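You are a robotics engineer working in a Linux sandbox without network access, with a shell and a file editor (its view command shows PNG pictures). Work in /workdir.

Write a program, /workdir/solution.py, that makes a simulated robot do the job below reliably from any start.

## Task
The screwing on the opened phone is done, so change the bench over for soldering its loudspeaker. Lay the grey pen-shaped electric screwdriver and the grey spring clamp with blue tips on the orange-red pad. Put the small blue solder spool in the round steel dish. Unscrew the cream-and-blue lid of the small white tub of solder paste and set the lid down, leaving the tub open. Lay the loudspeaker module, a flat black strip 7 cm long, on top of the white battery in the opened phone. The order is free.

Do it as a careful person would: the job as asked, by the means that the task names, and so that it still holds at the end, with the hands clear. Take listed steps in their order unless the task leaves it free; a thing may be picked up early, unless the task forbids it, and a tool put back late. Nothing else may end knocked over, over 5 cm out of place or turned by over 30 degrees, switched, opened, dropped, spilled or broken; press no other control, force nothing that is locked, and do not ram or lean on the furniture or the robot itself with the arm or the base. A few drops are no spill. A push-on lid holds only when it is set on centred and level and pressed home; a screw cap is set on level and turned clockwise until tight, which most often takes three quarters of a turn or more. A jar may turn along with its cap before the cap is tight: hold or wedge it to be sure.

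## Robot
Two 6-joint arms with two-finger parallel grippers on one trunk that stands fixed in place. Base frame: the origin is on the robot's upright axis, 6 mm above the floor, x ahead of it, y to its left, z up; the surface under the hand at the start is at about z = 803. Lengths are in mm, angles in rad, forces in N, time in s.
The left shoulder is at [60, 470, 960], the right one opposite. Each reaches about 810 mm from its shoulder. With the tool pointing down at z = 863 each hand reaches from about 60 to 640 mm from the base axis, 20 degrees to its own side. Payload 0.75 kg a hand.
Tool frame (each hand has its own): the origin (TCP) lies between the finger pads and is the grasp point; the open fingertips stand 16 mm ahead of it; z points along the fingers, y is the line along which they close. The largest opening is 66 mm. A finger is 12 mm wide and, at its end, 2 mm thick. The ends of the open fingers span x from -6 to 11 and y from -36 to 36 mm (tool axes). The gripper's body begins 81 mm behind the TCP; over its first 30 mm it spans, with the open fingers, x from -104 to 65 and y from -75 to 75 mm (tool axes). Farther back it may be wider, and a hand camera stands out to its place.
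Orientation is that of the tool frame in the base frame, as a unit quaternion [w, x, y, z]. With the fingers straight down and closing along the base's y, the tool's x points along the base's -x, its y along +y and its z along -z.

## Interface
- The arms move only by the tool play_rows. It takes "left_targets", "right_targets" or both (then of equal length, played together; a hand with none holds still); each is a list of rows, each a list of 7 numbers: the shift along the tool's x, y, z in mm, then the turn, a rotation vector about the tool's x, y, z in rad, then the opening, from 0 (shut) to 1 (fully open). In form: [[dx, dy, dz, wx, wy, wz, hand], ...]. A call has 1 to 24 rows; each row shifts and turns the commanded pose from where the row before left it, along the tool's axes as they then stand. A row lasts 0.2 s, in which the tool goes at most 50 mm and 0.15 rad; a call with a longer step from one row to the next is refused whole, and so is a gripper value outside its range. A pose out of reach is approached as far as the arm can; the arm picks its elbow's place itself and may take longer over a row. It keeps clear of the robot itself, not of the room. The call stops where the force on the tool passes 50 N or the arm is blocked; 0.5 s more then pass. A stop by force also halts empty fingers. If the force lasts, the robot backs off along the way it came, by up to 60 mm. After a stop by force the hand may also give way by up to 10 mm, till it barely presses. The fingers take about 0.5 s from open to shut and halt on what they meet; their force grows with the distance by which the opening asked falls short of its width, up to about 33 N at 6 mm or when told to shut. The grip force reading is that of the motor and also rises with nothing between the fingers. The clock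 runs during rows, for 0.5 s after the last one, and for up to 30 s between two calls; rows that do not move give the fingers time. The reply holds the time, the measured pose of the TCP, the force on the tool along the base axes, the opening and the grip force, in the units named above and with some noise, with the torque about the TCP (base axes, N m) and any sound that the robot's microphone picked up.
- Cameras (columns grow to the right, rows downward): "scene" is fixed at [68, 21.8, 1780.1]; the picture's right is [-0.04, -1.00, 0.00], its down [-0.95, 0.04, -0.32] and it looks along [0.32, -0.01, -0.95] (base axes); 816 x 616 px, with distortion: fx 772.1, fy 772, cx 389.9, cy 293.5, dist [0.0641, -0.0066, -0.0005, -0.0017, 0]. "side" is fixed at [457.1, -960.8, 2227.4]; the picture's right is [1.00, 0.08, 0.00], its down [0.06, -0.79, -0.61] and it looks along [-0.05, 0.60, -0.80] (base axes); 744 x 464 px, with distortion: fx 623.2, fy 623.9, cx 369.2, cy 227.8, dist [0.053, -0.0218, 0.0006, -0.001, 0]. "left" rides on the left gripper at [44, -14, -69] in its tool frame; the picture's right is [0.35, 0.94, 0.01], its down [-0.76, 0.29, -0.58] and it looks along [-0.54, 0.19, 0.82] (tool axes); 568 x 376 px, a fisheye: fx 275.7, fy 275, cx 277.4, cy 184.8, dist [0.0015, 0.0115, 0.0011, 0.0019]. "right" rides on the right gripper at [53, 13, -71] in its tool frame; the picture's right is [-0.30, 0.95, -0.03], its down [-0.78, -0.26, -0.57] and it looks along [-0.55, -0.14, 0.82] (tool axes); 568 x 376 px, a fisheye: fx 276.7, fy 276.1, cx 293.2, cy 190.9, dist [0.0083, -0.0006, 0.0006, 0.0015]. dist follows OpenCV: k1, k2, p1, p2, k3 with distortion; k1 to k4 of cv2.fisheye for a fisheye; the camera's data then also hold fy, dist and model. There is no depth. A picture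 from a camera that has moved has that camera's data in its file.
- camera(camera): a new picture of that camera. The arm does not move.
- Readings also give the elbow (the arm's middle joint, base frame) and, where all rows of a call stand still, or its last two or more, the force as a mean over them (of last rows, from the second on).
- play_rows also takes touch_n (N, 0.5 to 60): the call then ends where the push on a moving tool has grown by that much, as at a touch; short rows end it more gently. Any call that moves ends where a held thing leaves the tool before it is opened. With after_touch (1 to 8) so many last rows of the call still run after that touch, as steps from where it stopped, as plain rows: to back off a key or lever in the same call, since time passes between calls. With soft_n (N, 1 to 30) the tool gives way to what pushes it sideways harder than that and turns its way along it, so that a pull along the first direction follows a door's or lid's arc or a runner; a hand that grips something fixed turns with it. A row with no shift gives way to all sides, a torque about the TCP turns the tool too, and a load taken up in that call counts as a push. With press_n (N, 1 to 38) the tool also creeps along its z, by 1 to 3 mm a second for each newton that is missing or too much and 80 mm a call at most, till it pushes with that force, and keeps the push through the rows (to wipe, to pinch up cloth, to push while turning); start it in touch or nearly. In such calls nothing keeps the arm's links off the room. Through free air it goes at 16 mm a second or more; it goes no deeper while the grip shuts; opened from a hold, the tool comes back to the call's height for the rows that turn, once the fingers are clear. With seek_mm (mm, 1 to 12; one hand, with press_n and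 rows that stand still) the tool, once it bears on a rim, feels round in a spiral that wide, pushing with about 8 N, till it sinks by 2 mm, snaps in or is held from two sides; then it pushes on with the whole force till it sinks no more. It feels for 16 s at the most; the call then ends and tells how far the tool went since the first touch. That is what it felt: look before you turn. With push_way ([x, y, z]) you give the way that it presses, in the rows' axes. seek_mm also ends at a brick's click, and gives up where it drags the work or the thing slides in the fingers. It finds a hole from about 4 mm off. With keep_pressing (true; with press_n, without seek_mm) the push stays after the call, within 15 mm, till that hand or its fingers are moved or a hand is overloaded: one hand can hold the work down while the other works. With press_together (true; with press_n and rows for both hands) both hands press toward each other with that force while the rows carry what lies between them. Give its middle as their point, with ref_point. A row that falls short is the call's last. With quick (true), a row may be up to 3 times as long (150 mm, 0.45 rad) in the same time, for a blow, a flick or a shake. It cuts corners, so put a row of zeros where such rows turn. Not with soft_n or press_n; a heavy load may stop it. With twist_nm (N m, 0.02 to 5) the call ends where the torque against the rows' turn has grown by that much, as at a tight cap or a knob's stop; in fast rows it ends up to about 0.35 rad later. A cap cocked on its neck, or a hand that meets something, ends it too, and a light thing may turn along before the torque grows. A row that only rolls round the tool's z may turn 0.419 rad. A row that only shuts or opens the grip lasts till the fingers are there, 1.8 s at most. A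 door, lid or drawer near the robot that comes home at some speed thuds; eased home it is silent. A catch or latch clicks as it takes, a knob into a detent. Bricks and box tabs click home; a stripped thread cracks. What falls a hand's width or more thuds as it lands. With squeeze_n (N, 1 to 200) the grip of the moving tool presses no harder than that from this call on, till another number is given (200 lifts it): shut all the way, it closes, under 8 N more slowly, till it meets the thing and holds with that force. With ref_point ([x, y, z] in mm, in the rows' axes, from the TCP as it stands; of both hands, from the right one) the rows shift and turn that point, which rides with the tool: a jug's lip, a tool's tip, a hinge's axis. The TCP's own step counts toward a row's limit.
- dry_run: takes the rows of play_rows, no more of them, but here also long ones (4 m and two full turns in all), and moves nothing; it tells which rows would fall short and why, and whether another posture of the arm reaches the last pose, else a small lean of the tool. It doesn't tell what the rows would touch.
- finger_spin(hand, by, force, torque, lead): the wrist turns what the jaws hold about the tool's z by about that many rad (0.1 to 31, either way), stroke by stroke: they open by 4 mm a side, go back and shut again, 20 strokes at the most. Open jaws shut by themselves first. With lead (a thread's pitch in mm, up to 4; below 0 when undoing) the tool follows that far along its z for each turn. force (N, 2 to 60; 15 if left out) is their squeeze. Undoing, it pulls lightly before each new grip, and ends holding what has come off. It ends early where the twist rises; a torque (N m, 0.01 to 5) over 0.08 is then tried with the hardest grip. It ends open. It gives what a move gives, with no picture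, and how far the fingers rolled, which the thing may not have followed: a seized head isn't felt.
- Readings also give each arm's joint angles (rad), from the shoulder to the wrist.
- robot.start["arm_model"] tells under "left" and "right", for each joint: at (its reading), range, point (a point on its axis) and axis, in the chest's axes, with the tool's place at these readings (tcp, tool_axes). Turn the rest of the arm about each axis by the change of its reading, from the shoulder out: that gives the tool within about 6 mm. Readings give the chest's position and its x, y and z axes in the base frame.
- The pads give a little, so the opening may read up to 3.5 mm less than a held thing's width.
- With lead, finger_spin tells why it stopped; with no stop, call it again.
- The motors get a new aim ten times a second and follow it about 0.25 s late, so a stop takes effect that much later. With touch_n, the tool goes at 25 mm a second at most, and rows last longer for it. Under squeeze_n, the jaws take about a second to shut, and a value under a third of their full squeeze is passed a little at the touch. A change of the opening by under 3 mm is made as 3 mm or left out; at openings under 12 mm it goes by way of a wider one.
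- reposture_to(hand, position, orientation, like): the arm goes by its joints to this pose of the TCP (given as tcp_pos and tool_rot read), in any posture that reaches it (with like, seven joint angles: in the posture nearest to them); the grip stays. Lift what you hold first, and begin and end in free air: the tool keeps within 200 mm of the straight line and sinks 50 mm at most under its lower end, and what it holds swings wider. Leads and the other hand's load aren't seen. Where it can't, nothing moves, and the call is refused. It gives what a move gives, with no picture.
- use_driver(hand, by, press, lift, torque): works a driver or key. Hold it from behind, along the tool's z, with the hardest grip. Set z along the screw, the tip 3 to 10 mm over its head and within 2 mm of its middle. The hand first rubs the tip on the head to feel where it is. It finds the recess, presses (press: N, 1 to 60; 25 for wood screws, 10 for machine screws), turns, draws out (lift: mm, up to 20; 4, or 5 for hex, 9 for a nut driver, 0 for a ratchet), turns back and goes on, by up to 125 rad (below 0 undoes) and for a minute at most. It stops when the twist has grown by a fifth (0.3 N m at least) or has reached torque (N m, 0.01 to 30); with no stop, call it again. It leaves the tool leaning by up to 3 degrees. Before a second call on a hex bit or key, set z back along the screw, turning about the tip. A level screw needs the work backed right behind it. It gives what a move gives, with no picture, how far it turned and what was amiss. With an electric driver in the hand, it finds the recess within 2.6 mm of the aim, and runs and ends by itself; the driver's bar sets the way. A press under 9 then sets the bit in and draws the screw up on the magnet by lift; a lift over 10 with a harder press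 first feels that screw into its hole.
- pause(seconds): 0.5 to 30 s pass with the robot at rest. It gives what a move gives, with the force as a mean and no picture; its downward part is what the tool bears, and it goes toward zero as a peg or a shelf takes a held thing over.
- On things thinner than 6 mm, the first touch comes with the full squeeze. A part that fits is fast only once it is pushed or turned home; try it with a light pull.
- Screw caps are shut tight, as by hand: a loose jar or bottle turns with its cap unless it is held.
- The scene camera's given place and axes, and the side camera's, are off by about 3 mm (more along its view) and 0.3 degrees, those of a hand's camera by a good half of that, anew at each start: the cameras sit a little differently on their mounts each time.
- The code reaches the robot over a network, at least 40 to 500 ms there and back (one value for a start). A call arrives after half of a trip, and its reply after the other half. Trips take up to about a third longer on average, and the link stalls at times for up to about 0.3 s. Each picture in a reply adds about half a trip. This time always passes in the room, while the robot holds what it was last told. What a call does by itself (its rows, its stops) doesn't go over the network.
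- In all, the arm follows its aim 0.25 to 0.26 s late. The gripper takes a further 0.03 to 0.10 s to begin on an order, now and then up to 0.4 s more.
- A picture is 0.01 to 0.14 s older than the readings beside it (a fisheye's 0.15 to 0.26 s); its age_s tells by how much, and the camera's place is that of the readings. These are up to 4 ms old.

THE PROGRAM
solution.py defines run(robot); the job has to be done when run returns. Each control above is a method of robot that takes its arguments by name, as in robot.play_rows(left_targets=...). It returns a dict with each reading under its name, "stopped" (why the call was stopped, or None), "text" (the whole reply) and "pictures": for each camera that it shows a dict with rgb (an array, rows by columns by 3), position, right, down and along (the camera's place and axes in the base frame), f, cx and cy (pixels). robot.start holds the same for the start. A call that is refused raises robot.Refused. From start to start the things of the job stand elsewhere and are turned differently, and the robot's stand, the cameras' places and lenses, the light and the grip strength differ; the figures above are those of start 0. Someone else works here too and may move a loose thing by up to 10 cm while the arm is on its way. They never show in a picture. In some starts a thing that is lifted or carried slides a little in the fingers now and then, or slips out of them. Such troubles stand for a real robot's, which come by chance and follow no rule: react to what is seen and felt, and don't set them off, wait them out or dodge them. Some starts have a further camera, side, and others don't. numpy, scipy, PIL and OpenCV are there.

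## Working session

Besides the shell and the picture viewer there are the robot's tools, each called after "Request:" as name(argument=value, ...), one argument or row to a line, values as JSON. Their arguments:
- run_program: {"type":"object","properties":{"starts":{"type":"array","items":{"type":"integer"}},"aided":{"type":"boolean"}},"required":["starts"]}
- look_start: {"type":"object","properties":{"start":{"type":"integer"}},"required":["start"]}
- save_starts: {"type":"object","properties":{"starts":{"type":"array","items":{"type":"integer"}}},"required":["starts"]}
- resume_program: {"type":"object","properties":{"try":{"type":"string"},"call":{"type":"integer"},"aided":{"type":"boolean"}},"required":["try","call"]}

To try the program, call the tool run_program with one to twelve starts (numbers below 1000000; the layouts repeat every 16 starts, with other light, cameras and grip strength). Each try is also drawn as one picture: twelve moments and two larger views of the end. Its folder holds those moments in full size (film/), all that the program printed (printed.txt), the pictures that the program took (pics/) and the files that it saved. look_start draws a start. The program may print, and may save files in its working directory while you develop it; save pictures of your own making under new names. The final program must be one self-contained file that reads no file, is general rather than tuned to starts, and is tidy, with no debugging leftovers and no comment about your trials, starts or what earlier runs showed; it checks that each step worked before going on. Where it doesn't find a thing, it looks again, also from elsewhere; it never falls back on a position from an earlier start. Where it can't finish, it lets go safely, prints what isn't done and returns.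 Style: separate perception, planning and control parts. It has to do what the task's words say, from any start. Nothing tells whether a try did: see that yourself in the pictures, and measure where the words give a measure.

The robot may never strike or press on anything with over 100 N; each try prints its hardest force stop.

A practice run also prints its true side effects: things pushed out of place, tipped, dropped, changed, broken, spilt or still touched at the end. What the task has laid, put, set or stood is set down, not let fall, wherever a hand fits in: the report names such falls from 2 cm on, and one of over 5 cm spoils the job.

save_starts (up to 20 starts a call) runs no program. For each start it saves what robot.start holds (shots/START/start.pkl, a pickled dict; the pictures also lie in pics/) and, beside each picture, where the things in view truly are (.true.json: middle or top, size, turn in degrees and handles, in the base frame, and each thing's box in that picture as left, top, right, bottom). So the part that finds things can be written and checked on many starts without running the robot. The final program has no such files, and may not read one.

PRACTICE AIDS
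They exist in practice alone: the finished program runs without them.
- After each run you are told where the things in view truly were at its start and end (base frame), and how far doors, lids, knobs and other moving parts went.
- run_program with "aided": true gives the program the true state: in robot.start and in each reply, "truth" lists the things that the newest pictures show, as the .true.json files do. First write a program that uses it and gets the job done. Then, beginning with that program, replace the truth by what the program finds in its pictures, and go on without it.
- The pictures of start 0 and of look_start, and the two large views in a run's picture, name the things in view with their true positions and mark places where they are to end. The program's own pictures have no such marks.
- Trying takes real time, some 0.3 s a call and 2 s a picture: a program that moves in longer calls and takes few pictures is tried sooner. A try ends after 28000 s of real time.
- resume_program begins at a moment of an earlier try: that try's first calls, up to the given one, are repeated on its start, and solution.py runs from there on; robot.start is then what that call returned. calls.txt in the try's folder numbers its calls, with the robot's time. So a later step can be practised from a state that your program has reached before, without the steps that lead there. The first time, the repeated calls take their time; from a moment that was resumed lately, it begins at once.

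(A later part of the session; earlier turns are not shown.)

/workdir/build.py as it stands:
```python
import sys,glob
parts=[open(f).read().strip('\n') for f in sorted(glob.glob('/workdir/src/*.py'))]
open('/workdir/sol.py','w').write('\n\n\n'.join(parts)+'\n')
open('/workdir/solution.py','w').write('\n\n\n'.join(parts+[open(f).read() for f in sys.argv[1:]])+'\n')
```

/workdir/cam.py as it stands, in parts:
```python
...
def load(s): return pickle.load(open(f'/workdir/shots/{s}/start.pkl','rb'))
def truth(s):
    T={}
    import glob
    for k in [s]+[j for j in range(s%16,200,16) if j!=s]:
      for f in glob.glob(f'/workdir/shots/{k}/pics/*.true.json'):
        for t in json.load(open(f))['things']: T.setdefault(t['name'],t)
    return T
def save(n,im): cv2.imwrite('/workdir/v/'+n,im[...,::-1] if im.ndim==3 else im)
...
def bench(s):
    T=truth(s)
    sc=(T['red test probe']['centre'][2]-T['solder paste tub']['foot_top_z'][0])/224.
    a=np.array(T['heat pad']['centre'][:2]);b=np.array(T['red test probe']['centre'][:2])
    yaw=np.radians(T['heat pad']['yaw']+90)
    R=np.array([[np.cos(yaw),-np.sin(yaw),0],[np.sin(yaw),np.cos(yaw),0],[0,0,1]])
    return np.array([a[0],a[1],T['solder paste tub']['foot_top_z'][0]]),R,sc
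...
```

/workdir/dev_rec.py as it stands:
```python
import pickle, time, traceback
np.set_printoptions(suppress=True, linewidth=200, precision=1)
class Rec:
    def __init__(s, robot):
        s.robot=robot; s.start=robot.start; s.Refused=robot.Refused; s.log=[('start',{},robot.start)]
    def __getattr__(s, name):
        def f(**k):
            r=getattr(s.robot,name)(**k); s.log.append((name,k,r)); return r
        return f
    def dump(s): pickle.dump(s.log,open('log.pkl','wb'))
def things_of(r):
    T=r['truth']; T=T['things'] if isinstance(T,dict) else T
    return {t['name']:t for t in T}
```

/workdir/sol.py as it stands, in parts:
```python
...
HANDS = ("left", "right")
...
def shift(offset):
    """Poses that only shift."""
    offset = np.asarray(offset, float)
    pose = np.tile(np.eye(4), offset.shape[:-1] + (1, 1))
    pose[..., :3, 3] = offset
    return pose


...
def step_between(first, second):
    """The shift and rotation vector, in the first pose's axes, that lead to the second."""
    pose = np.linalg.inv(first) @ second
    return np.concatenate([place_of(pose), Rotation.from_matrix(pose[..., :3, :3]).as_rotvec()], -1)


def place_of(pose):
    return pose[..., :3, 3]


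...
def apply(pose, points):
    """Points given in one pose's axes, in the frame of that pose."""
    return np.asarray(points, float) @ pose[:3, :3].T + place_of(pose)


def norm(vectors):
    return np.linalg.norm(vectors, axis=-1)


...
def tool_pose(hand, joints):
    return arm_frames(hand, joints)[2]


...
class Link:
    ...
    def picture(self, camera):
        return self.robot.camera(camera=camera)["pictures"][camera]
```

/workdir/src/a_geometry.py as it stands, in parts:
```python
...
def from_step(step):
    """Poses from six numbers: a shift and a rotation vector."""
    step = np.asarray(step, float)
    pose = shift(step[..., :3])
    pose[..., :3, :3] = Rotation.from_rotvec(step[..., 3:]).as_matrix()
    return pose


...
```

Request:
run_program(
  starts=[2,5,8,12,14,15],
  aided=true,
)

```text
start 2: the program ran to its end; ended at 56 s after 29 calls; force stops 0; side effects: none; picture: runs/005_start2/film.png
truly, at the start (base frame, mm): electric screwdriver middle [372.0, -131.0, 749.0], turned -79.0 degrees; heat pad middle [492.0, -55.0, 755.0], turned -87.0 degrees; solder spool middle [315.0, 94.0, 753.0], turned 77.0 degrees; parts dish top [301.0, 259.0, 742.0], turned -79.0 degrees; solder paste tub middle [301.0, 140.0, 749.0], turned -81.0 degrees; loudspeaker module middle [332.0, 34.0, 742.0], turned 3.0 degrees; phone battery middle [312.0, -53.0, 747.0], turned -83.0 degrees; spring clamp middle [315.0, -264.0, 746.0], turned -1.0 degrees; red test probe middle [360.0, 31.0, 946.0], turned 113.0 degrees; focus knob middle [475.0, 83.0, 1064.0], turned to -0.0 degrees (shut -150.0, open 150.0); microscope head middle [400.0, 41.0, 1064.0], slid to -0.0 (shut -19.0, open 19.0); flat screwdriver middle [404.0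, 256.0, 765.0], turned -83.0 degrees; sprung jaw middle [408.0, 210.0, 752.0], slid to -0.0 (shut 0.0, open 14.0); loosen button middle [375.0, -143.0, 758.0], slid to -0.0 (shut 0.0, open 1.0); hex bolt middle [386.0, 150.0, 746.0], turned -79.0 degrees; tighten button middle [372.0, -127.0, 758.0], slid to -0.0 (shut 0.0, open 1.0)
truly, at the end (base frame, mm): electric screwdriver middle [372.0, -131.0, 749.0], turned -79.0 degrees; heat pad middle [492.0, -55.0, 755.0], turned -87.0 degrees; solder spool middle [315.0, 94.0, 753.0], turned 77.0 degrees; parts dish top [301.0, 259.0, 742.0], turned -79.0 degrees; solder paste tub middle [301.0, 140.0, 749.0], turned -81.0 degrees; loudspeaker module middle [332.0, 34.0, 742.0], turned 3.0 degrees; phone battery middle [312.0, -53.0, 747.0], turned -83.0 degrees; spring clamp middle [315.0, -264.0, 746.0], turned -1.0 degrees; opened phone middle [313.0, -66.0, 747.0], turned -83.0 degrees; screwdriver bit middle [357.0, -53.0, 750.0], turned to 0.0 degrees (shut 0.0, open 360.0); padded envelope middle [319.0, -84.0, 741.0], turned -98.0 degrees; phone screw middle [288.0, -103.0, 748.0], turned -83.0 degrees; sim tray middle [390.0, 7.0, 750.0], turned 22.0 degrees; tighten button middle [372.0, -127.0, 758.0], slid to -0.0 (shut 0.0, open 1.0); shield can middle [419.0, -6.0, 757.0], turned -55.0 degrees; loosen button middle [375.0, -143.0, 758.0], slid to -0.0 (shut 0.0, open 1.0)
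truly, parts that move: focus knob turns from -150 (shut) to 150 (open) degrees: -0 at the start, -0 to -0 on the way, -0 at the end; microscope head slides from -19 (shut) to 19 (open) mm: -0 at the start, -0 to -0 on the way, -0 at the end; sprung jaw slides from 0 (shut) to 14 (open) mm: -0 at the start, -0 to -0 on the way, -0 at the end; loosen button slides from 0 (shut) to 1 (open) mm: -0 at the start, -0 to -0 on the way, -0 at the end; tighten button slides from 0 (shut) to 1 (open) mm: -0 at the start, -0 to -0 on the way, -0 at the end; spray trigger turns from 0 (shut) to 22 (open) degrees: -0 at the start, -0 to -0 on the way, -0 at the end; pliers arm turns from 0 (shut) to 28 (open) degrees: -0 at the start, -0 to -0 on the way, 0 at the end; clamp arm turns from 0 (shut) to 26 (open) degrees: -0 at the start, -0 to -0 on the way, -0 at the end
right 4 -1000.0 [3.8 4.4 6.1]

start 5: the program ran to its end; ended at 53 s after 29 calls; force stops 0; side effects: none; picture: runs/005_start5/film.png
truly, at the start (base frame, mm): electric screwdriver middle [445.0, -96.0, 822.0], turned -78.0 degrees; heat pad middle [574.0, -9.0, 828.0], turned -85.0 degrees; solder spool middle [328.0, 130.0, 826.0], turned -9.0 degrees; parts dish top [332.0, 344.0, 814.0], turned -102.0 degrees; solder paste tub middle [375.0, 194.0, 821.0], turned -98.0 degrees; loudspeaker module middle [396.0, 84.0, 814.0], turned 5.0 degrees; phone battery middle [376.0, -13.0, 820.0], turned -81.0 degrees; spring clamp middle [391.0, -249.0, 818.0], turned 0.0 degrees; red test probe middle [426.0, 81.0, 1038.0], turned 110.0 degrees; microscope head middle [470.0, 94.0, 1167.0], slid to -0.0 (shut -21.0, open 21.0); tub lid middle [375.0, 194.0, 833.0], turned -31.0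 degrees; loosen button middle [449.0, -109.0, 832.0], slid to -0.0 (shut 0.0, open 1.0); tighten button middle [445.0, -92.0, 832.0], slid to -0.0 (shut 0.0, open 1.0); lint-free wipe middle [397.0, -185.0, 815.0], its own corners [[349.0, -157.0, 812.0], [361.0, -228.0, 812.0], [445.0, -213.0, 812.0], [434.0, -146.0, 812.0]], 100% lying open; opened phone middle [378.0, -26.0, 820.0], turned -81.0 degrees; padded envelope middle [385.0, -46.0, 813.0], turned -96.0 degrees
truly, at the end (base frame, mm): electric screwdriver middle [445.0, -96.0, 822.0], turned -78.0 degrees; heat pad middle [574.0, -9.0, 828.0], turned -85.0 degrees; solder spool middle [328.0, 130.0, 826.0], turned -9.0 degrees; parts dish top [332.0, 344.0, 814.0], turned -102.0 degrees; solder paste tub middle [375.0, 194.0, 821.0], turned -98.0 degrees; loudspeaker module middle [396.0, 84.0, 814.0], turned 5.0 degrees; phone battery middle [376.0, -13.0, 820.0], turned -81.0 degrees; spring clamp middle [391.0, -249.0, 818.0], turned 0.0 degrees; opened phone middle [378.0, -26.0, 820.0], turned -81.0 degrees; padded envelope middle [385.0, -46.0, 813.0], turned -96.0 degrees; screwdriver bit middle [427.0, -11.0, 823.0], turned to 0.0 degrees (shut 0.0, open 360.0); phone screw middle [351.0, -67.0, 820.0], turned -81.0 degrees; parts dish middle [332.0, 344.0, 823.0], turned -102.0 degrees; sim tray middle [460.0, 56.0, 823.0], turned 23.0 degrees; tighten button middle [445.0, -92.0, 832.0], slid to -0.0 (shut 0.0, open 1.0); shield can middle [493.0, 42.0, 830.0], turned -53.0 degrees
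truly, parts that move: microscope head slides from -21 (shut) to 21 (open) mm: -0 at the start, -0 to -0 on the way, -0 at the end; loosen button slides from 0 (shut) to 1 (open) mm: -0 at the start, -0 to -0 on the way, -0 at the end; tighten button slides from 0 (shut) to 1 (open) mm: -0 at the start, -0 to -0 on the way, -0 at the end; clamp arm turns from 0 (shut) to 26 (open) degrees: -0 at the start, -0 to -0 on the way, -0 at the end; spray trigger turns from 0 (shut) to 22 (open) degrees: -0 at the start, -0 to -0 on the way, -0 at the end; pliers arm turns from 0 (shut) to 28 (open) degrees: -0 at the start, -0 to -0 on the way, -0 at the end; sprung jaw slides from 0 (shut) to 15 (open) mm: -0 at the start, -0 to -0 on the way, -0 at the end; tweezers leg turns from 0 (shut) to 4 (open) degrees: -0 at the start, -0 to -0 on the way, -0 at the end

start 8: the program ran to its end; ended at 58 s after 29 calls; force stops 0; side effects: none; picture: runs/005_start8/film.png
truly, at the start (base frame, mm): electric screwdriver middle [336.0, -86.0, 804.0], turned -84.0 degrees; heat pad middle [469.0, -18.0, 810.0], turned -92.0 degrees; solder spool middle [273.0, 141.0, 809.0], turned 73.0 degrees; parts dish top [293.0, 355.0, 797.0], turned -92.0 degrees; solder paste tub middle [295.0, 211.0, 803.0], turned -81.0 degrees; loudspeaker module middle [309.0, 92.0, 796.0], turned -2.0 degrees; phone battery middle [278.0, 0.0, 802.0], turned -88.0 degrees; spring clamp middle [262.0, -223.0, 801.0], turned -6.0 degrees; red test probe middle [337.0, 86.0, 1013.0], turned 92.0 degrees; microscope head middle [381.0, 93.0, 1138.0], slid to -0.0 (shut -21.0, open 21.0); tighten button middle [336.0, -83.0, 814.0], slid to -0.0 (shut 0.0, open 1.0); loosen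 button middle [338.0, -99.0, 813.0], slid to -0.0 (shut 0.0, open 1.0); flat screwdriver middle [405.0, 320.0, 821.0], turned -88.0 degrees; screwdriver bit middle [327.0, -3.0, 805.0], turned to 0.0 degrees (shut 0.0, open 360.0); opened phone middle [279.0, -13.0, 802.0], turned -88.0 degrees; padded envelope middle [283.0, -32.0, 795.0], turned -103.0 degrees
truly, at the end (base frame, mm): electric screwdriver middle [336.0, -86.0, 804.0], turned -84.0 degrees; heat pad middle [469.0, -18.0, 810.0], turned -92.0 degrees; solder spool middle [273.0, 141.0, 809.0], turned 73.0 degrees; parts dish top [293.0, 355.0, 797.0], turned -92.0 degrees; solder paste tub middle [295.0, 211.0, 803.0], turned -81.0 degrees; loudspeaker module middle [309.0, 92.0, 796.0], turned -2.0 degrees; phone battery middle [278.0, 0.0, 802.0], turned -88.0 degrees; spring clamp middle [262.0, -223.0, 801.0], turned -6.0 degrees; opened phone middle [279.0, -13.0, 802.0], turned -88.0 degrees; padded envelope middle [283.0, -32.0, 795.0], turned -103.0 degrees; parts dish middle [293.0, 355.0, 805.0], turned -92.0 degrees; screwdriver bit middle [327.0, -3.0, 805.0], turned to 0.0 degrees (shut 0.0, open 360.0); phone screw middle [248.0, -50.0, 802.0], turned -88.0 degrees; sim tray middle [367.0, 58.0, 805.0], turned 17.0 degrees; tighten button middle [336.0, -83.0, 814.0], slid to -0.0 (shut 0.0, open 1.0); loosen button middle [338.0, -99.0, 813.0], slid to -0.0 (shut 0.0, open 1.0)
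truly, parts that move: microscope head slides from -21 (shut) to 21 (open) mm: -0 at the start, -0 to -0 on the way, -0 at the end; tighten button slides from 0 (shut) to 1 (open) mm: -0 at the start, -0 to -0 on the way, -0 at the end; loosen button slides from 0 (shut) to 1 (open) mm: -0 at the start, -0 to -0 on the way, -0 at the end; screwdriver bit turns from 0 (shut) to 360 (open) degrees: 0 at the start, 0 to 0 on the way, 0 at the end; spray trigger turns from 0 (shut) to 22 (open) degrees: -0 at the start, -0 to -0 on the way, -0 at the end; pliers arm turns from 0 (shut) to 28 (open) degrees: 0 at the start, 0 to 0 on the way, 0 at the end; sprung jaw slides from 0 (shut) to 16 (open) mm: -0 at the start, -0 to -0 on the way, -0 at the end; clamp arm turns from 0 (shut) to 26 (open) degrees: -0 at the start, -0 to -0 on the way, -0 at the end

start 12: the program ran to its end; ended at 53 s after 29 calls; force stops 0; side effects: none; picture: runs/005_start12/film.png
truly, at the start (base frame, mm): electric screwdriver middle [381.0, -138.0, 825.0], turned -87.0 degrees; heat pad middle [523.0, -75.0, 831.0], turned -95.0 degrees; solder spool middle [318.0, 86.0, 829.0], turned -99.0 degrees; parts dish top [353.0, 321.0, 817.0], turned -96.0 degrees; solder paste tub middle [353.0, 160.0, 824.0], turned -99.0 degrees; loudspeaker module middle [364.0, 48.0, 817.0], turned -5.0 degrees; phone battery middle [328.0, -44.0, 823.0], turned -91.0 degrees; spring clamp middle [313.0, -278.0, 821.0], turned -5.0 degrees; loosen button middle [383.0, -151.0, 835.0], slid to -0.0 (shut 0.0, open 1.0); tighten button middle [382.0, -134.0, 835.0], slid to -0.0 (shut 0.0, open 1.0); red test probe middle [393.0, 40.0, 1041.0], turned 91.0 degrees; heat-shrink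 sleeve middle [459.0, -161.0, 837.0], turned -134.0 degrees; lint-free wipe middle [318.0, -218.0, 818.0], its own corners [[275.0, -182.0, 815.0], [275.0, -254.0, 815.0], [361.0, -254.0, 815.0], [361.0, -186.0, 815.0]], 100% lying open; tub lid middle [353.0, 160.0, 835.0], turned -99.0 degrees; phone screw middle [293.0, -135.0, 823.0], turned -91.0 degrees; small USB connector middle [381.0, -273.0, 818.0], turned 106.0 degrees
truly, at the end (base frame, mm): electric screwdriver middle [381.0, -138.0, 825.0], turned -87.0 degrees; heat pad middle [523.0, -75.0, 831.0], turned -95.0 degrees; solder spool middle [318.0, 86.0, 829.0], turned -99.0 degrees; parts dish top [353.0, 321.0, 817.0], turned -96.0 degrees; solder paste tub middle [353.0, 160.0, 824.0], turned -99.0 degrees; loudspeaker module middle [364.0, 48.0, 817.0], turned -5.0 degrees; phone battery middle [328.0, -44.0, 823.0], turned -91.0 degrees; spring clamp middle [313.0, -278.0, 821.0], turned -5.0 degrees; opened phone middle [327.0, -58.0, 823.0], turned -91.0 degrees; padded envelope middle [330.0, -78.0, 816.0], turned -106.0 degrees; phone screw middle [294.0, -94.0, 823.0], turned -91.0 degrees; screwdriver bit middle [377.0, -51.0, 826.0], turned to -0.0 degrees (shut 0.0, open 360.0); parts dish middle [353.0, 321.0, 826.0], turned -96.0 degrees; sim tray middle [422.0, 10.0, 826.0], turned 13.0 degrees; tighten button middle [382.0, -134.0, 835.0], slid to -0.0 (shut 0.0, open 1.0); shield can middle [452.0, -10.0, 833.0], turned -63.0 degrees
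truly, parts that move: loosen button slides from 0 (shut) to 1 (open) mm: -0 at the start, -0 to -0 on the way, -0 at the end; tighten button slides from 0 (shut) to 1 (open) mm: -0 at the start, -0 to -0 on the way, -0 at the end; clamp arm turns from 0 (shut) to 26 (open) degrees: -0 at the start, -0 to -0 on the way, -0 at the end; spray trigger turns from 0 (shut) to 22 (open) degrees: -0 at the start, -0 to -0 on the way, -0 at the end; pliers arm turns from 0 (shut) to 28 (open) degrees: -0 at the start, -0 to -0 on the way, -0 at the end; sprung jaw slides from 0 (shut) to 16 (open) mm: -0 at the start, -0 to -0 on the way, -0 at the end; screwdriver bit turns from 0 (shut) to 360 (open) degrees: -0 at the start, -0 to -0 on the way, -0 at the end; tweezers leg turns from 0 (shut) to 4 (open) degrees: -0 at the start, -0 to -0 on the way, -0 at the end

start 14: the program ran to its end; ended at 67 s after 29 calls; force stops 0; side effects: none; picture: runs/005_start14/film.png
truly, at the start (base frame, mm): electric screwdriver middle [362.0, -55.0, 744.0], turned -86.0 degrees; heat pad middle [488.0, 5.0, 749.0], turned -93.0 degrees; solder spool middle [319.0, 170.0, 748.0], turned 101.0 degrees; parts dish top [316.0, 324.0, 737.0], turned -78.0 degrees; solder paste tub middle [329.0, 224.0, 743.0], turned -81.0 degrees; loudspeaker module middle [341.0, 112.0, 736.0], turned -3.0 degrees; phone battery middle [310.0, 27.0, 742.0], turned -89.0 degrees; spring clamp middle [289.0, -181.0, 740.0], turned -8.0 degrees; red test probe middle [367.0, 105.0, 939.0], turned 97.0 degrees; tighten button middle [362.0, -52.0, 753.0], slid to -0.0 (shut 0.0, open 1.0); opened phone middle [310.0, 15.0, 741.0], turned -89.0 degrees; padded envelope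 middle [314.0, -3.0, 736.0], turned -104.0 degrees; loosen button middle [363.0, -67.0, 752.0], slid to -0.0 (shut 0.0, open 1.0); screwdriver bit middle [356.0, 23.0, 745.0], turned to 0.0 degrees (shut 0.0, open 360.0); flat screwdriver middle [436.0, 322.0, 758.0], turned -90.0 degrees; lint-free wipe middle [306.0, -129.0, 737.0], its own corners [[267.0, -98.0, 735.0], [269.0, -163.0, 735.0], [346.0, -160.0, 735.0], [345.0, -99.0, 735.0]], 100% lying open
truly, at the end (base frame, mm): electric screwdriver middle [362.0, -55.0, 744.0], turned -86.0 degrees; heat pad middle [488.0, 5.0, 749.0], turned -93.0 degrees; solder spool middle [319.0, 170.0, 748.0], turned 101.0 degrees; parts dish top [316.0, 324.0, 737.0], turned -78.0 degrees; solder paste tub middle [329.0, 224.0, 743.0], turned -81.0 degrees; loudspeaker module middle [341.0, 112.0, 736.0], turned -3.0 degrees; phone battery middle [310.0, 27.0, 742.0], turned -89.0 degrees; spring clamp middle [289.0, -181.0, 740.0], turned -8.0 degrees; phone screw middle [280.0, 86.0, 742.0], turned -89.0 degrees; opened phone middle [310.0, 15.0, 741.0], turned -89.0 degrees; padded envelope middle [314.0, -3.0, 736.0], turned -104.0 degrees; phone screw middle [281.0, -19.0, 742.0], turned -89.0 degrees; screwdriver bit middle [356.0, 23.0, 745.0], turned to 0.0 degrees (shut 0.0, open 360.0); parts dish middle [316.0, 324.0, 744.0], turned -78.0 degrees; sim tray middle [394.0, 79.0, 744.0], turned 15.0 degrees; tighten button middle [362.0, -52.0, 753.0], slid to -0.0 (shut 0.0, open 1.0)
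truly, parts that move: tighten button slides from 0 (shut) to 1 (open) mm: -0 at the start, -0 to -0 on the way, -0 at the end; loosen button slides from 0 (shut) to 1 (open) mm: -0 at the start, -0 to -0 on the way, -0 at the end; screwdriver bit turns from 0 (shut) to 360 (open) degrees: 0 at the start, 0 to 0 on the way, 0 at the end; spray trigger turns from 0 (shut) to 22 (open) degrees: -0 at the start, -0 to -0 on the way, -0 at the end; pliers arm turns from 0 (shut) to 28 (open) degrees: -0 at the start, -0 to -0 on the way, -0 at the end; button slides from 0 (shut) to 1 (open) mm: -0 at the start, -0 to -0 on the way, -0 at the end; sprung jaw slides from 0 (shut) to 14 (open) mm: -0 at the start, -0 to -0 on the way, -0 at the end; clamp arm turns from 0 (shut) to 26 (open) degrees: -0 at the start, -0 to -0 on the way, -0 at the end
left 3 -1000.0 [14.1 11.  15.2]

start 15: the program ran to its end; ended at 56 s after 29 calls; force stops 0; side effects: none; picture: runs/005_start15/film.png
truly, at the start (base frame, mm): electric screwdriver middle [337.0, -93.0, 757.0], turned -81.0 degrees; heat pad middle [458.0, -22.0, 763.0], turned -88.0 degrees; solder spool middle [268.0, 174.0, 761.0], turned -86.0 degrees; parts dish top [290.0, 304.0, 750.0], turned -96.0 degrees; solder paste tub middle [259.0, 95.0, 757.0], turned -70.0 degrees; loudspeaker module middle [302.0, 73.0, 750.0], turned 2.0 degrees; phone battery middle [279.0, -14.0, 756.0], turned -84.0 degrees; spring clamp middle [275.0, -225.0, 754.0], turned -3.0 degrees; focus knob middle [446.0, 117.0, 1071.0], turned to -0.0 degrees (shut -150.0, open 150.0); microscope head middle [369.0, 78.0, 1071.0], slid to -0.0 (shut -19.0, open 19.0); red test probe middle [329.0, 68.0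, 954.0], turned 98.0 degrees; heat-shrink sleeve middle [409.0, -106.0, 768.0], turned -127.0 degrees; loosen button middle [339.0, -105.0, 766.0], slid to -0.0 (shut 0.0, open 1.0); tighten button middle [337.0, -90.0, 767.0], slid to -0.0 (shut 0.0, open 1.0); small USB connector middle [403.0, -216.0, 758.0], turned 90.0 degrees; tweezers leg middle [482.0, -105.0, 767.0], turned to -0.0 degrees (shut 0.0, open 4.0)
truly, at the end (base frame, mm): electric screwdriver middle [337.0, -93.0, 757.0], turned -81.0 degrees; heat pad middle [458.0, -22.0, 763.0], turned -88.0 degrees; solder spool middle [268.0, 174.0, 761.0], turned -86.0 degrees; parts dish top [290.0, 304.0, 750.0], turned -96.0 degrees; solder paste tub middle [259.0, 95.0, 757.0], turned -70.0 degrees; loudspeaker module middle [302.0, 73.0, 750.0], turned 2.0 degrees; phone battery middle [279.0, -14.0, 756.0], turned -84.0 degrees; spring clamp middle [275.0, -225.0, 754.0], turned -3.0 degrees; opened phone middle [280.0, -27.0, 755.0], turned -84.0 degrees; padded envelope middle [284.0, -45.0, 750.0], turned -100.0 degrees; screwdriver bit middle [324.0, -15.0, 758.0], turned to 0.0 degrees (shut 0.0, open 360.0); phone screw middle [253.0, -63.0, 756.0], turned -84.0 degrees; phone screw middle [244.0, 42.0, 756.0], turned -84.0 degrees; phone screw middle [257.0, -100.0, 756.0], turned -84.0 degrees; tighten button middle [337.0, -90.0, 767.0], slid to -0.0 (shut 0.0, open 1.0); sim tray middle [358.0, 44.0, 758.0], turned 20.0 degrees
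truly, parts that move: focus knob turns from -150 (shut) to 150 (open) degrees: -0 at the start, -0 to -0 on the way, -0 at the end; microscope head slides from -19 (shut) to 19 (open) mm: -0 at the start, -0 to -0 on the way, -0 at the end; loosen button slides from 0 (shut) to 1 (open) mm: -0 at the start, -0 to -0 on the way, -0 at the end; tighten button slides from 0 (shut) to 1 (open) mm: -0 at the start, -0 to -0 on the way, -0 at the end; tweezers leg turns from 0 (shut) to 4 (open) degrees: -0 at the start, -0 to -0 on the way, -0 at the end; spray trigger turns from 0 (shut) to 22 (open) degrees: -0 at the start, -0 to -0 on the way, -0 at the end; pliers arm turns from 0 (shut) to 28 (open) degrees: 0 at the start, 0 to 0 on the way, -0 at the end; sprung jaw slides from 0 (shut) to 15 (open) mm: -0 at the start, -0 to -0 on the way, -0 at the end
left 3 -1000.0 [ 6.1  8.6 16.9]
right 4 14.0 [ 9.9 -4.5  4.2]
```

```bash
cd /workdir
cat > src/b_views.py <<'E'
# =============================================================================
# Perception: pictures, and where the cameras and hands truly are
# =============================================================================

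# Corners of one finger in tool axes, with y counted outward from its pad.
FINGER_CORNERS = np.array([(8.5, 0, 16), (-3.5, 0, 16), (8.5, 2, 16), (-3.5, 2, 16),
                           (22, 0, -45), (-19, 0, -45), (22, 24, -45), (-19, 24, -45)], float)


@dataclass(eq=False)
class View:
    """One picture. The camera's pose has x to the picture's right, y down and z along the view."""
    camera: str
    rgb: np.ndarray
    lens: dict
    given: np.ndarray  # the camera's pose as it was reported
    pose: np.ndarray  # and as it is best known
    valid: np.ndarray  # 1 where the picture shows the room and not the robot
    joints: np.ndarray = None
    opening: float = 0.0

    @classmethod
    def of(cls, camera, picture):
        pose = shift(picture["position"])
        left, _, right = np.linalg.svd(np.transpose([picture[axis] for axis in ("right", "down", "along")]))
        pose[:3, :3] = left @ right
        lens = {"fisheye": picture.get("model") == "fisheye",
                "focal": np.array([picture["f"], picture.get("fy", picture["f"])]),
                "centre": np.array([picture["cx"], picture["cy"]]),
                "dist": np.r_[picture.get("dist", []), np.zeros(5)][:5]}
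        rgb = np.ascontiguousarray(picture["rgb"], np.uint8)
        return cls(camera, rgb, lens, pose, pose, np.ones(rgb.shape[:2], np.uint8))

    def pixels_of(self, local):
        """Pixels of points given in the camera's axes."""
        k1, k2, k3, k4, k5 = self.lens["dist"]
        across = norm(local[..., :2]) + 1e-9
        angle = np.arctan2(across, local[..., Z])
        if self.lens["fisheye"]:
            square = angle**2
            bent = angle * (1 + square * (k1 + square * (k2 + square * (k3 + square * k4))))
            plane = local[..., :2] * (bent / across)[..., None]
        else:
            x, y = np.moveaxis(local[..., :2] / np.maximum(local[..., Z:], 1), -1, 0)
            square = x * x + y * y
            gain = 1 + square * (k1 + square * (k2 + square * k5))
            plane = np.stack([x * gain + 2 * k3 * x * y + k4 * (square + 2 * x * x),
                              y * gain + 2 * k4 * x * y + k3 * (square + 2 * y * y)], -1)
        in_view = angle < (1.02 if self.lens["fisheye"] else 0.95)
        return np.where(in_view[..., None], plane * self.lens["focal"] + self.lens["centre"], -1000.0)

    def project(self, points):
        return self.pixels_of((points - place_of(self.pose)) @ self.pose[:3, :3])

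    def pixel_size(self, point):
        return norm(point - place_of(self.pose)) / self.lens["focal"][0]


def sample(image, pixels):
    """An image's values at an array of pixels; zero outside it."""
    grid = pixels.astype(np.float32).reshape(-1, pixels.shape[-2], 2)
    return cv2.remap(image, grid, None, cv2.INTER_LINEAR).reshape(pixels.shape[:-1] + image.shape[2:])


def level_grid(low, high, height, cell):
    """Points of a level rectangle, indexed by x and then y."""
    xs, ys = np.meshgrid(np.arange(low[X], high[X], cell), np.arange(low[Y], high[Y], cell), indexing="ij")
    return np.stack([xs, ys, np.full_like(xs, height)], -1)
E
python3 build.py; cat > t8.py <<'E'
from sol import *
import pickle,cam
ims=[]
def views(s,run='005'):
    L=pickle.load(open(f'runs/{run}_start{s}/log.pkl','rb'));out=[]
    for n,k,r in L:
        if 'left_tcp_pos' in r: last=r
        for c,p in r['pictures'].items():
            v=View.of(c,p)
            if c in HANDS:
                T=tool_pose(c,np.delete(last[c+'_joint angles'],2));T[:3,3]=last[c+'_tcp_pos'];v.mount=np.linalg.inv(T)@v.given;v.opening=last[c+'_gripper_width']
            out.append(v)
    return out
if __name__=='__main__':
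  for s,h in[(8,'left'),(12,'right')]:
    V=[v for v in views(s) if v.camera==h];v=V[0]
    print(np.array([step_between(v.mount,u.mount) for u in V]).round(4))
    im=np.mean([np.log(v.rgb+8.) for v in V],0);im=((im-2.5)/2.9*255).clip(0,255).astype(np.uint8);im=cv2.resize(im,None,fx=1.5,fy=1.5,interpolation=cv2.INTER_CUBIC)
    for sg in(1,-1):
        P=(FINGER_CORNERS+[0,33,0])*[1,sg,1]
        for a,b in[(0,1),(0,2),(1,3),(0,4),(1,5),(2,6),(3,7),(4,5),(4,6)]:
            uv=v.pixels_of(apply(np.linalg.inv(v.mount),np.linspace(P[a],P[b],13)));uv=(uv[uv[:,0]>-999]+.5)*1.5-.5
            for u in uv: cv2.circle(im,tuple((u*8).astype(int)),8,(255,255,0),-1,cv2.LINE_AA,3)
    ims.append(im)
  cam.save('h.jpg',cam.grid(ims,2))
E
python3 t8.py
```

```text
[[-0.000e+00 -0.000e+00  0.000e+00 -0.000e+00  0.000e+00 -0.000e+00]
 [-6.849e-01  2.550e-02 -9.830e-02  3.000e-04 -2.000e-04  4.000e-04]
 [-5.800e-03 -2.266e-01  4.958e-01  5.000e-04 -1.600e-03 -2.000e-04]
 [-6.753e-01  1.422e-01  1.693e-01  1.300e-03  1.300e-03 -1.800e-03]
 [-3.827e-01  1.300e-01 -1.493e-01 -7.000e-04 -1.300e-03 -2.000e-04]
 [-2.174e-01 -3.724e-01 -5.400e-02 -1.200e-03 -4.000e-04  1.100e-03]]
[[-0.000e+00  0.000e+00  0.000e+00  0.000e+00 -0.000e+00 -0.000e+00]
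 [ 6.349e-01  6.770e-02  1.813e-01  1.000e-03 -7.000e-04  1.000e-04]
 [ 5.770e-02  1.354e-01  8.980e-02 -1.000e-04 -7.000e-04  1.700e-03]
 [-1.296e-01  9.530e-02  9.220e-02  3.000e-04  4.200e-03  2.000e-03]
 [ 3.901e-01 -2.120e-01 -2.250e-01  5.000e-04 -1.000e-04  3.300e-03]
 [ 2.741e-01 -7.860e-02  4.073e-01 -1.000e-04  1.600e-03  2.100e-03]]
```

View /workdir/v/h.jpg

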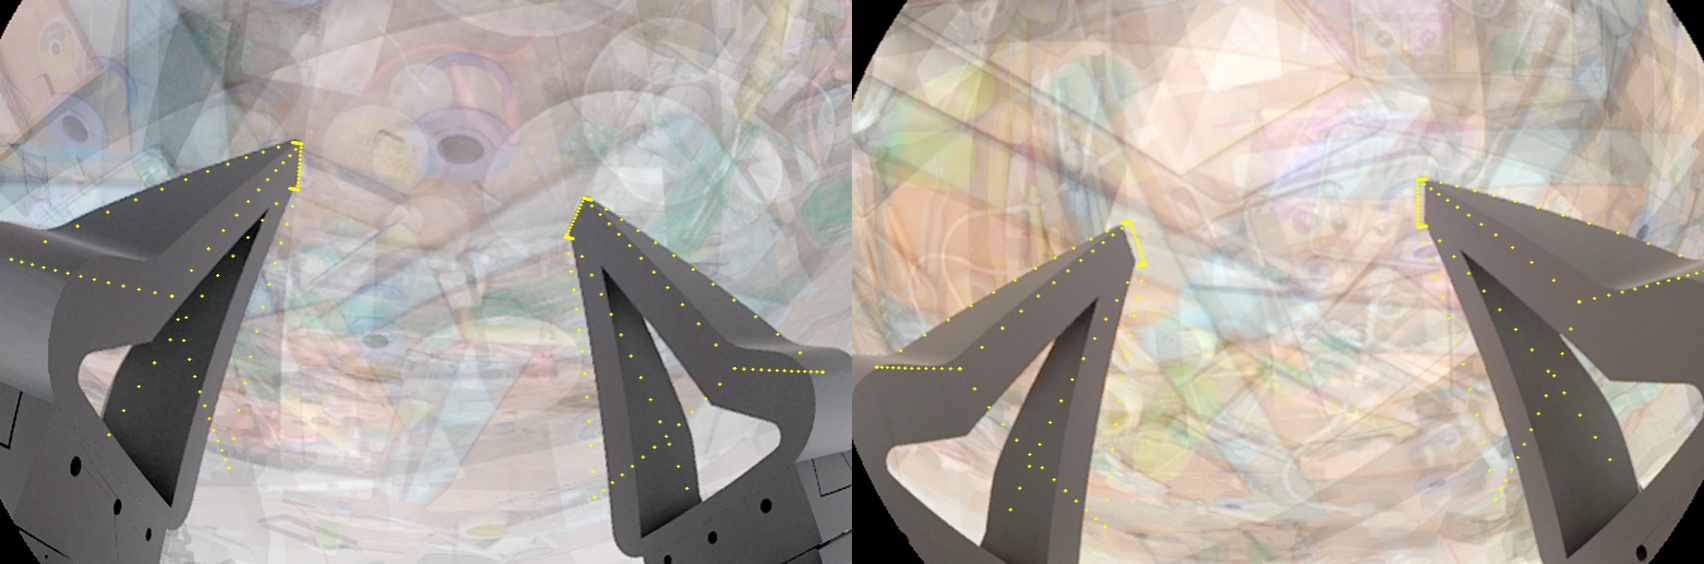

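```bash
cd /workdir; cat > t9.py <<'E'
from t8 import *
np.set_printoptions(suppress=True,linewidth=200,precision=2)
D=[]
for run,s in[('005',k) for k in(2,5,8,12,14,15)]+[('003',0),('003',6)]:
    A=views(s,run)
    for h in HANDS:
        V=[v for v in A if v.camera==h];v=V[0]
        m=v.mount@from_step(np.mean([step_between(v.mount,u.mount) for u in V],0))
        D.append((v,m,np.mean([np.log(u.rgb.mean(2)+8) for u in V],0).astype(np.float32),np.mean([u.opening for u in V])))
C0=np.array([(8.5,0,16),(-3.5,0,16),(8.5,2,16),(-19,4,-45),(22,24,-45)],float)
def pts(C,v,m,w,off):
    U=[];N=[]
    for sg in(1,-1):
        P=(C+[0,w/2,0])*[1,sg,1]
        for a,b,t in[(4,2,np.linspace(.45,.95,8)),(0,1,np.linspace(.25,.75,6)),(1,3,np.linspace(.05,.55,8))]:
            f=lambda t:v.pixels_of(apply(np.linalg.inv(m),P[a]+t[:,None]*(P[b]-P[a])-off))
            u=f(t);d=f(t+.01)-u;d/=norm(d)[:,None];U.append(u);N.append(sg*d[:,::-1]*[-1,1])
    return np.vstack(U),np.vstack(N)
C=C0;off=np.zeros((len(D),3))
for it in range(3):
    O=[]
    for (v,m,im,w),o in zip(D,off):
        u,n=pts(C,v,m,w,o);k=np.arange(-14,14.1,.25);pr=sample(im,u[:,None]+k[:,None]*n[:,None])
        g=ndimage.gaussian_filter1d(pr,3,axis=1,order=1);O.append((u+k[g.argmax(1)][:,None]*n,n))
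    def res(x):
        C=x[:15].reshape(5,3);off=x[15:].reshape(-1,3)
        return np.concatenate([((pts(C,v,m,w,o)[0]-u)*n).sum(1) for (v,m,im,w),o,(u,n) in zip(D,off,O)]+[off.ravel()/6,((C-C0)*[[.3,.3,3],[.3,.3,3],[.3,.3,3],[.01,.01,3],[.01,.01,3]]).ravel(),[3*(C[0,1]-C[1,1]),3*(C[0,0]-C[2,0])]])
    f=least_squares(res,np.r_[C.ravel(),off.ravel()],loss='soft_l1');C=f.x[:15].reshape(5,3);off=f.x[15:].reshape(-1,3)
print(C,off.T,off.mean(0),np.percentile(abs(f.fun),[50,90,99]),[round(d[3],1) for d in D[:4]],sep='\n')
E
python3 t9.py
```

```text
[[  7.77   0.46  15.94]
 [ -2.07   0.54  16.05]
 [  7.77   2.34  16.  ]
 [-24.68   7.07 -45.  ]
 [ 20.45  27.82 -45.  ]]
[[ 0.74 -0.05 -1.01 -2.72 -0.45  2.25 -0.68 -1.61  0.21  0.23  0.09  3.04  0.58  0.21  0.22 -0.5 ]
 [ 0.27 -0.48 -0.49 -0.41  0.52  1.38  0.74 -0.22  0.38  0.35 -0.91 -1.32  0.34 -0.3  -1.31 -0.82]
 [ 1.17 -1.05 -0.19  1.   -1.53 -0.71 -0.32  3.31 -0.88 -0.15 -0.   -0.39  0.4   2.46 -3.4   3.01]]
[ 0.03 -0.14  0.17]
[ 0.24  0.55 10.85]
[np.float64(66.0), np.float64(66.0), np.float64(66.0), np.float64(66.0)]
```

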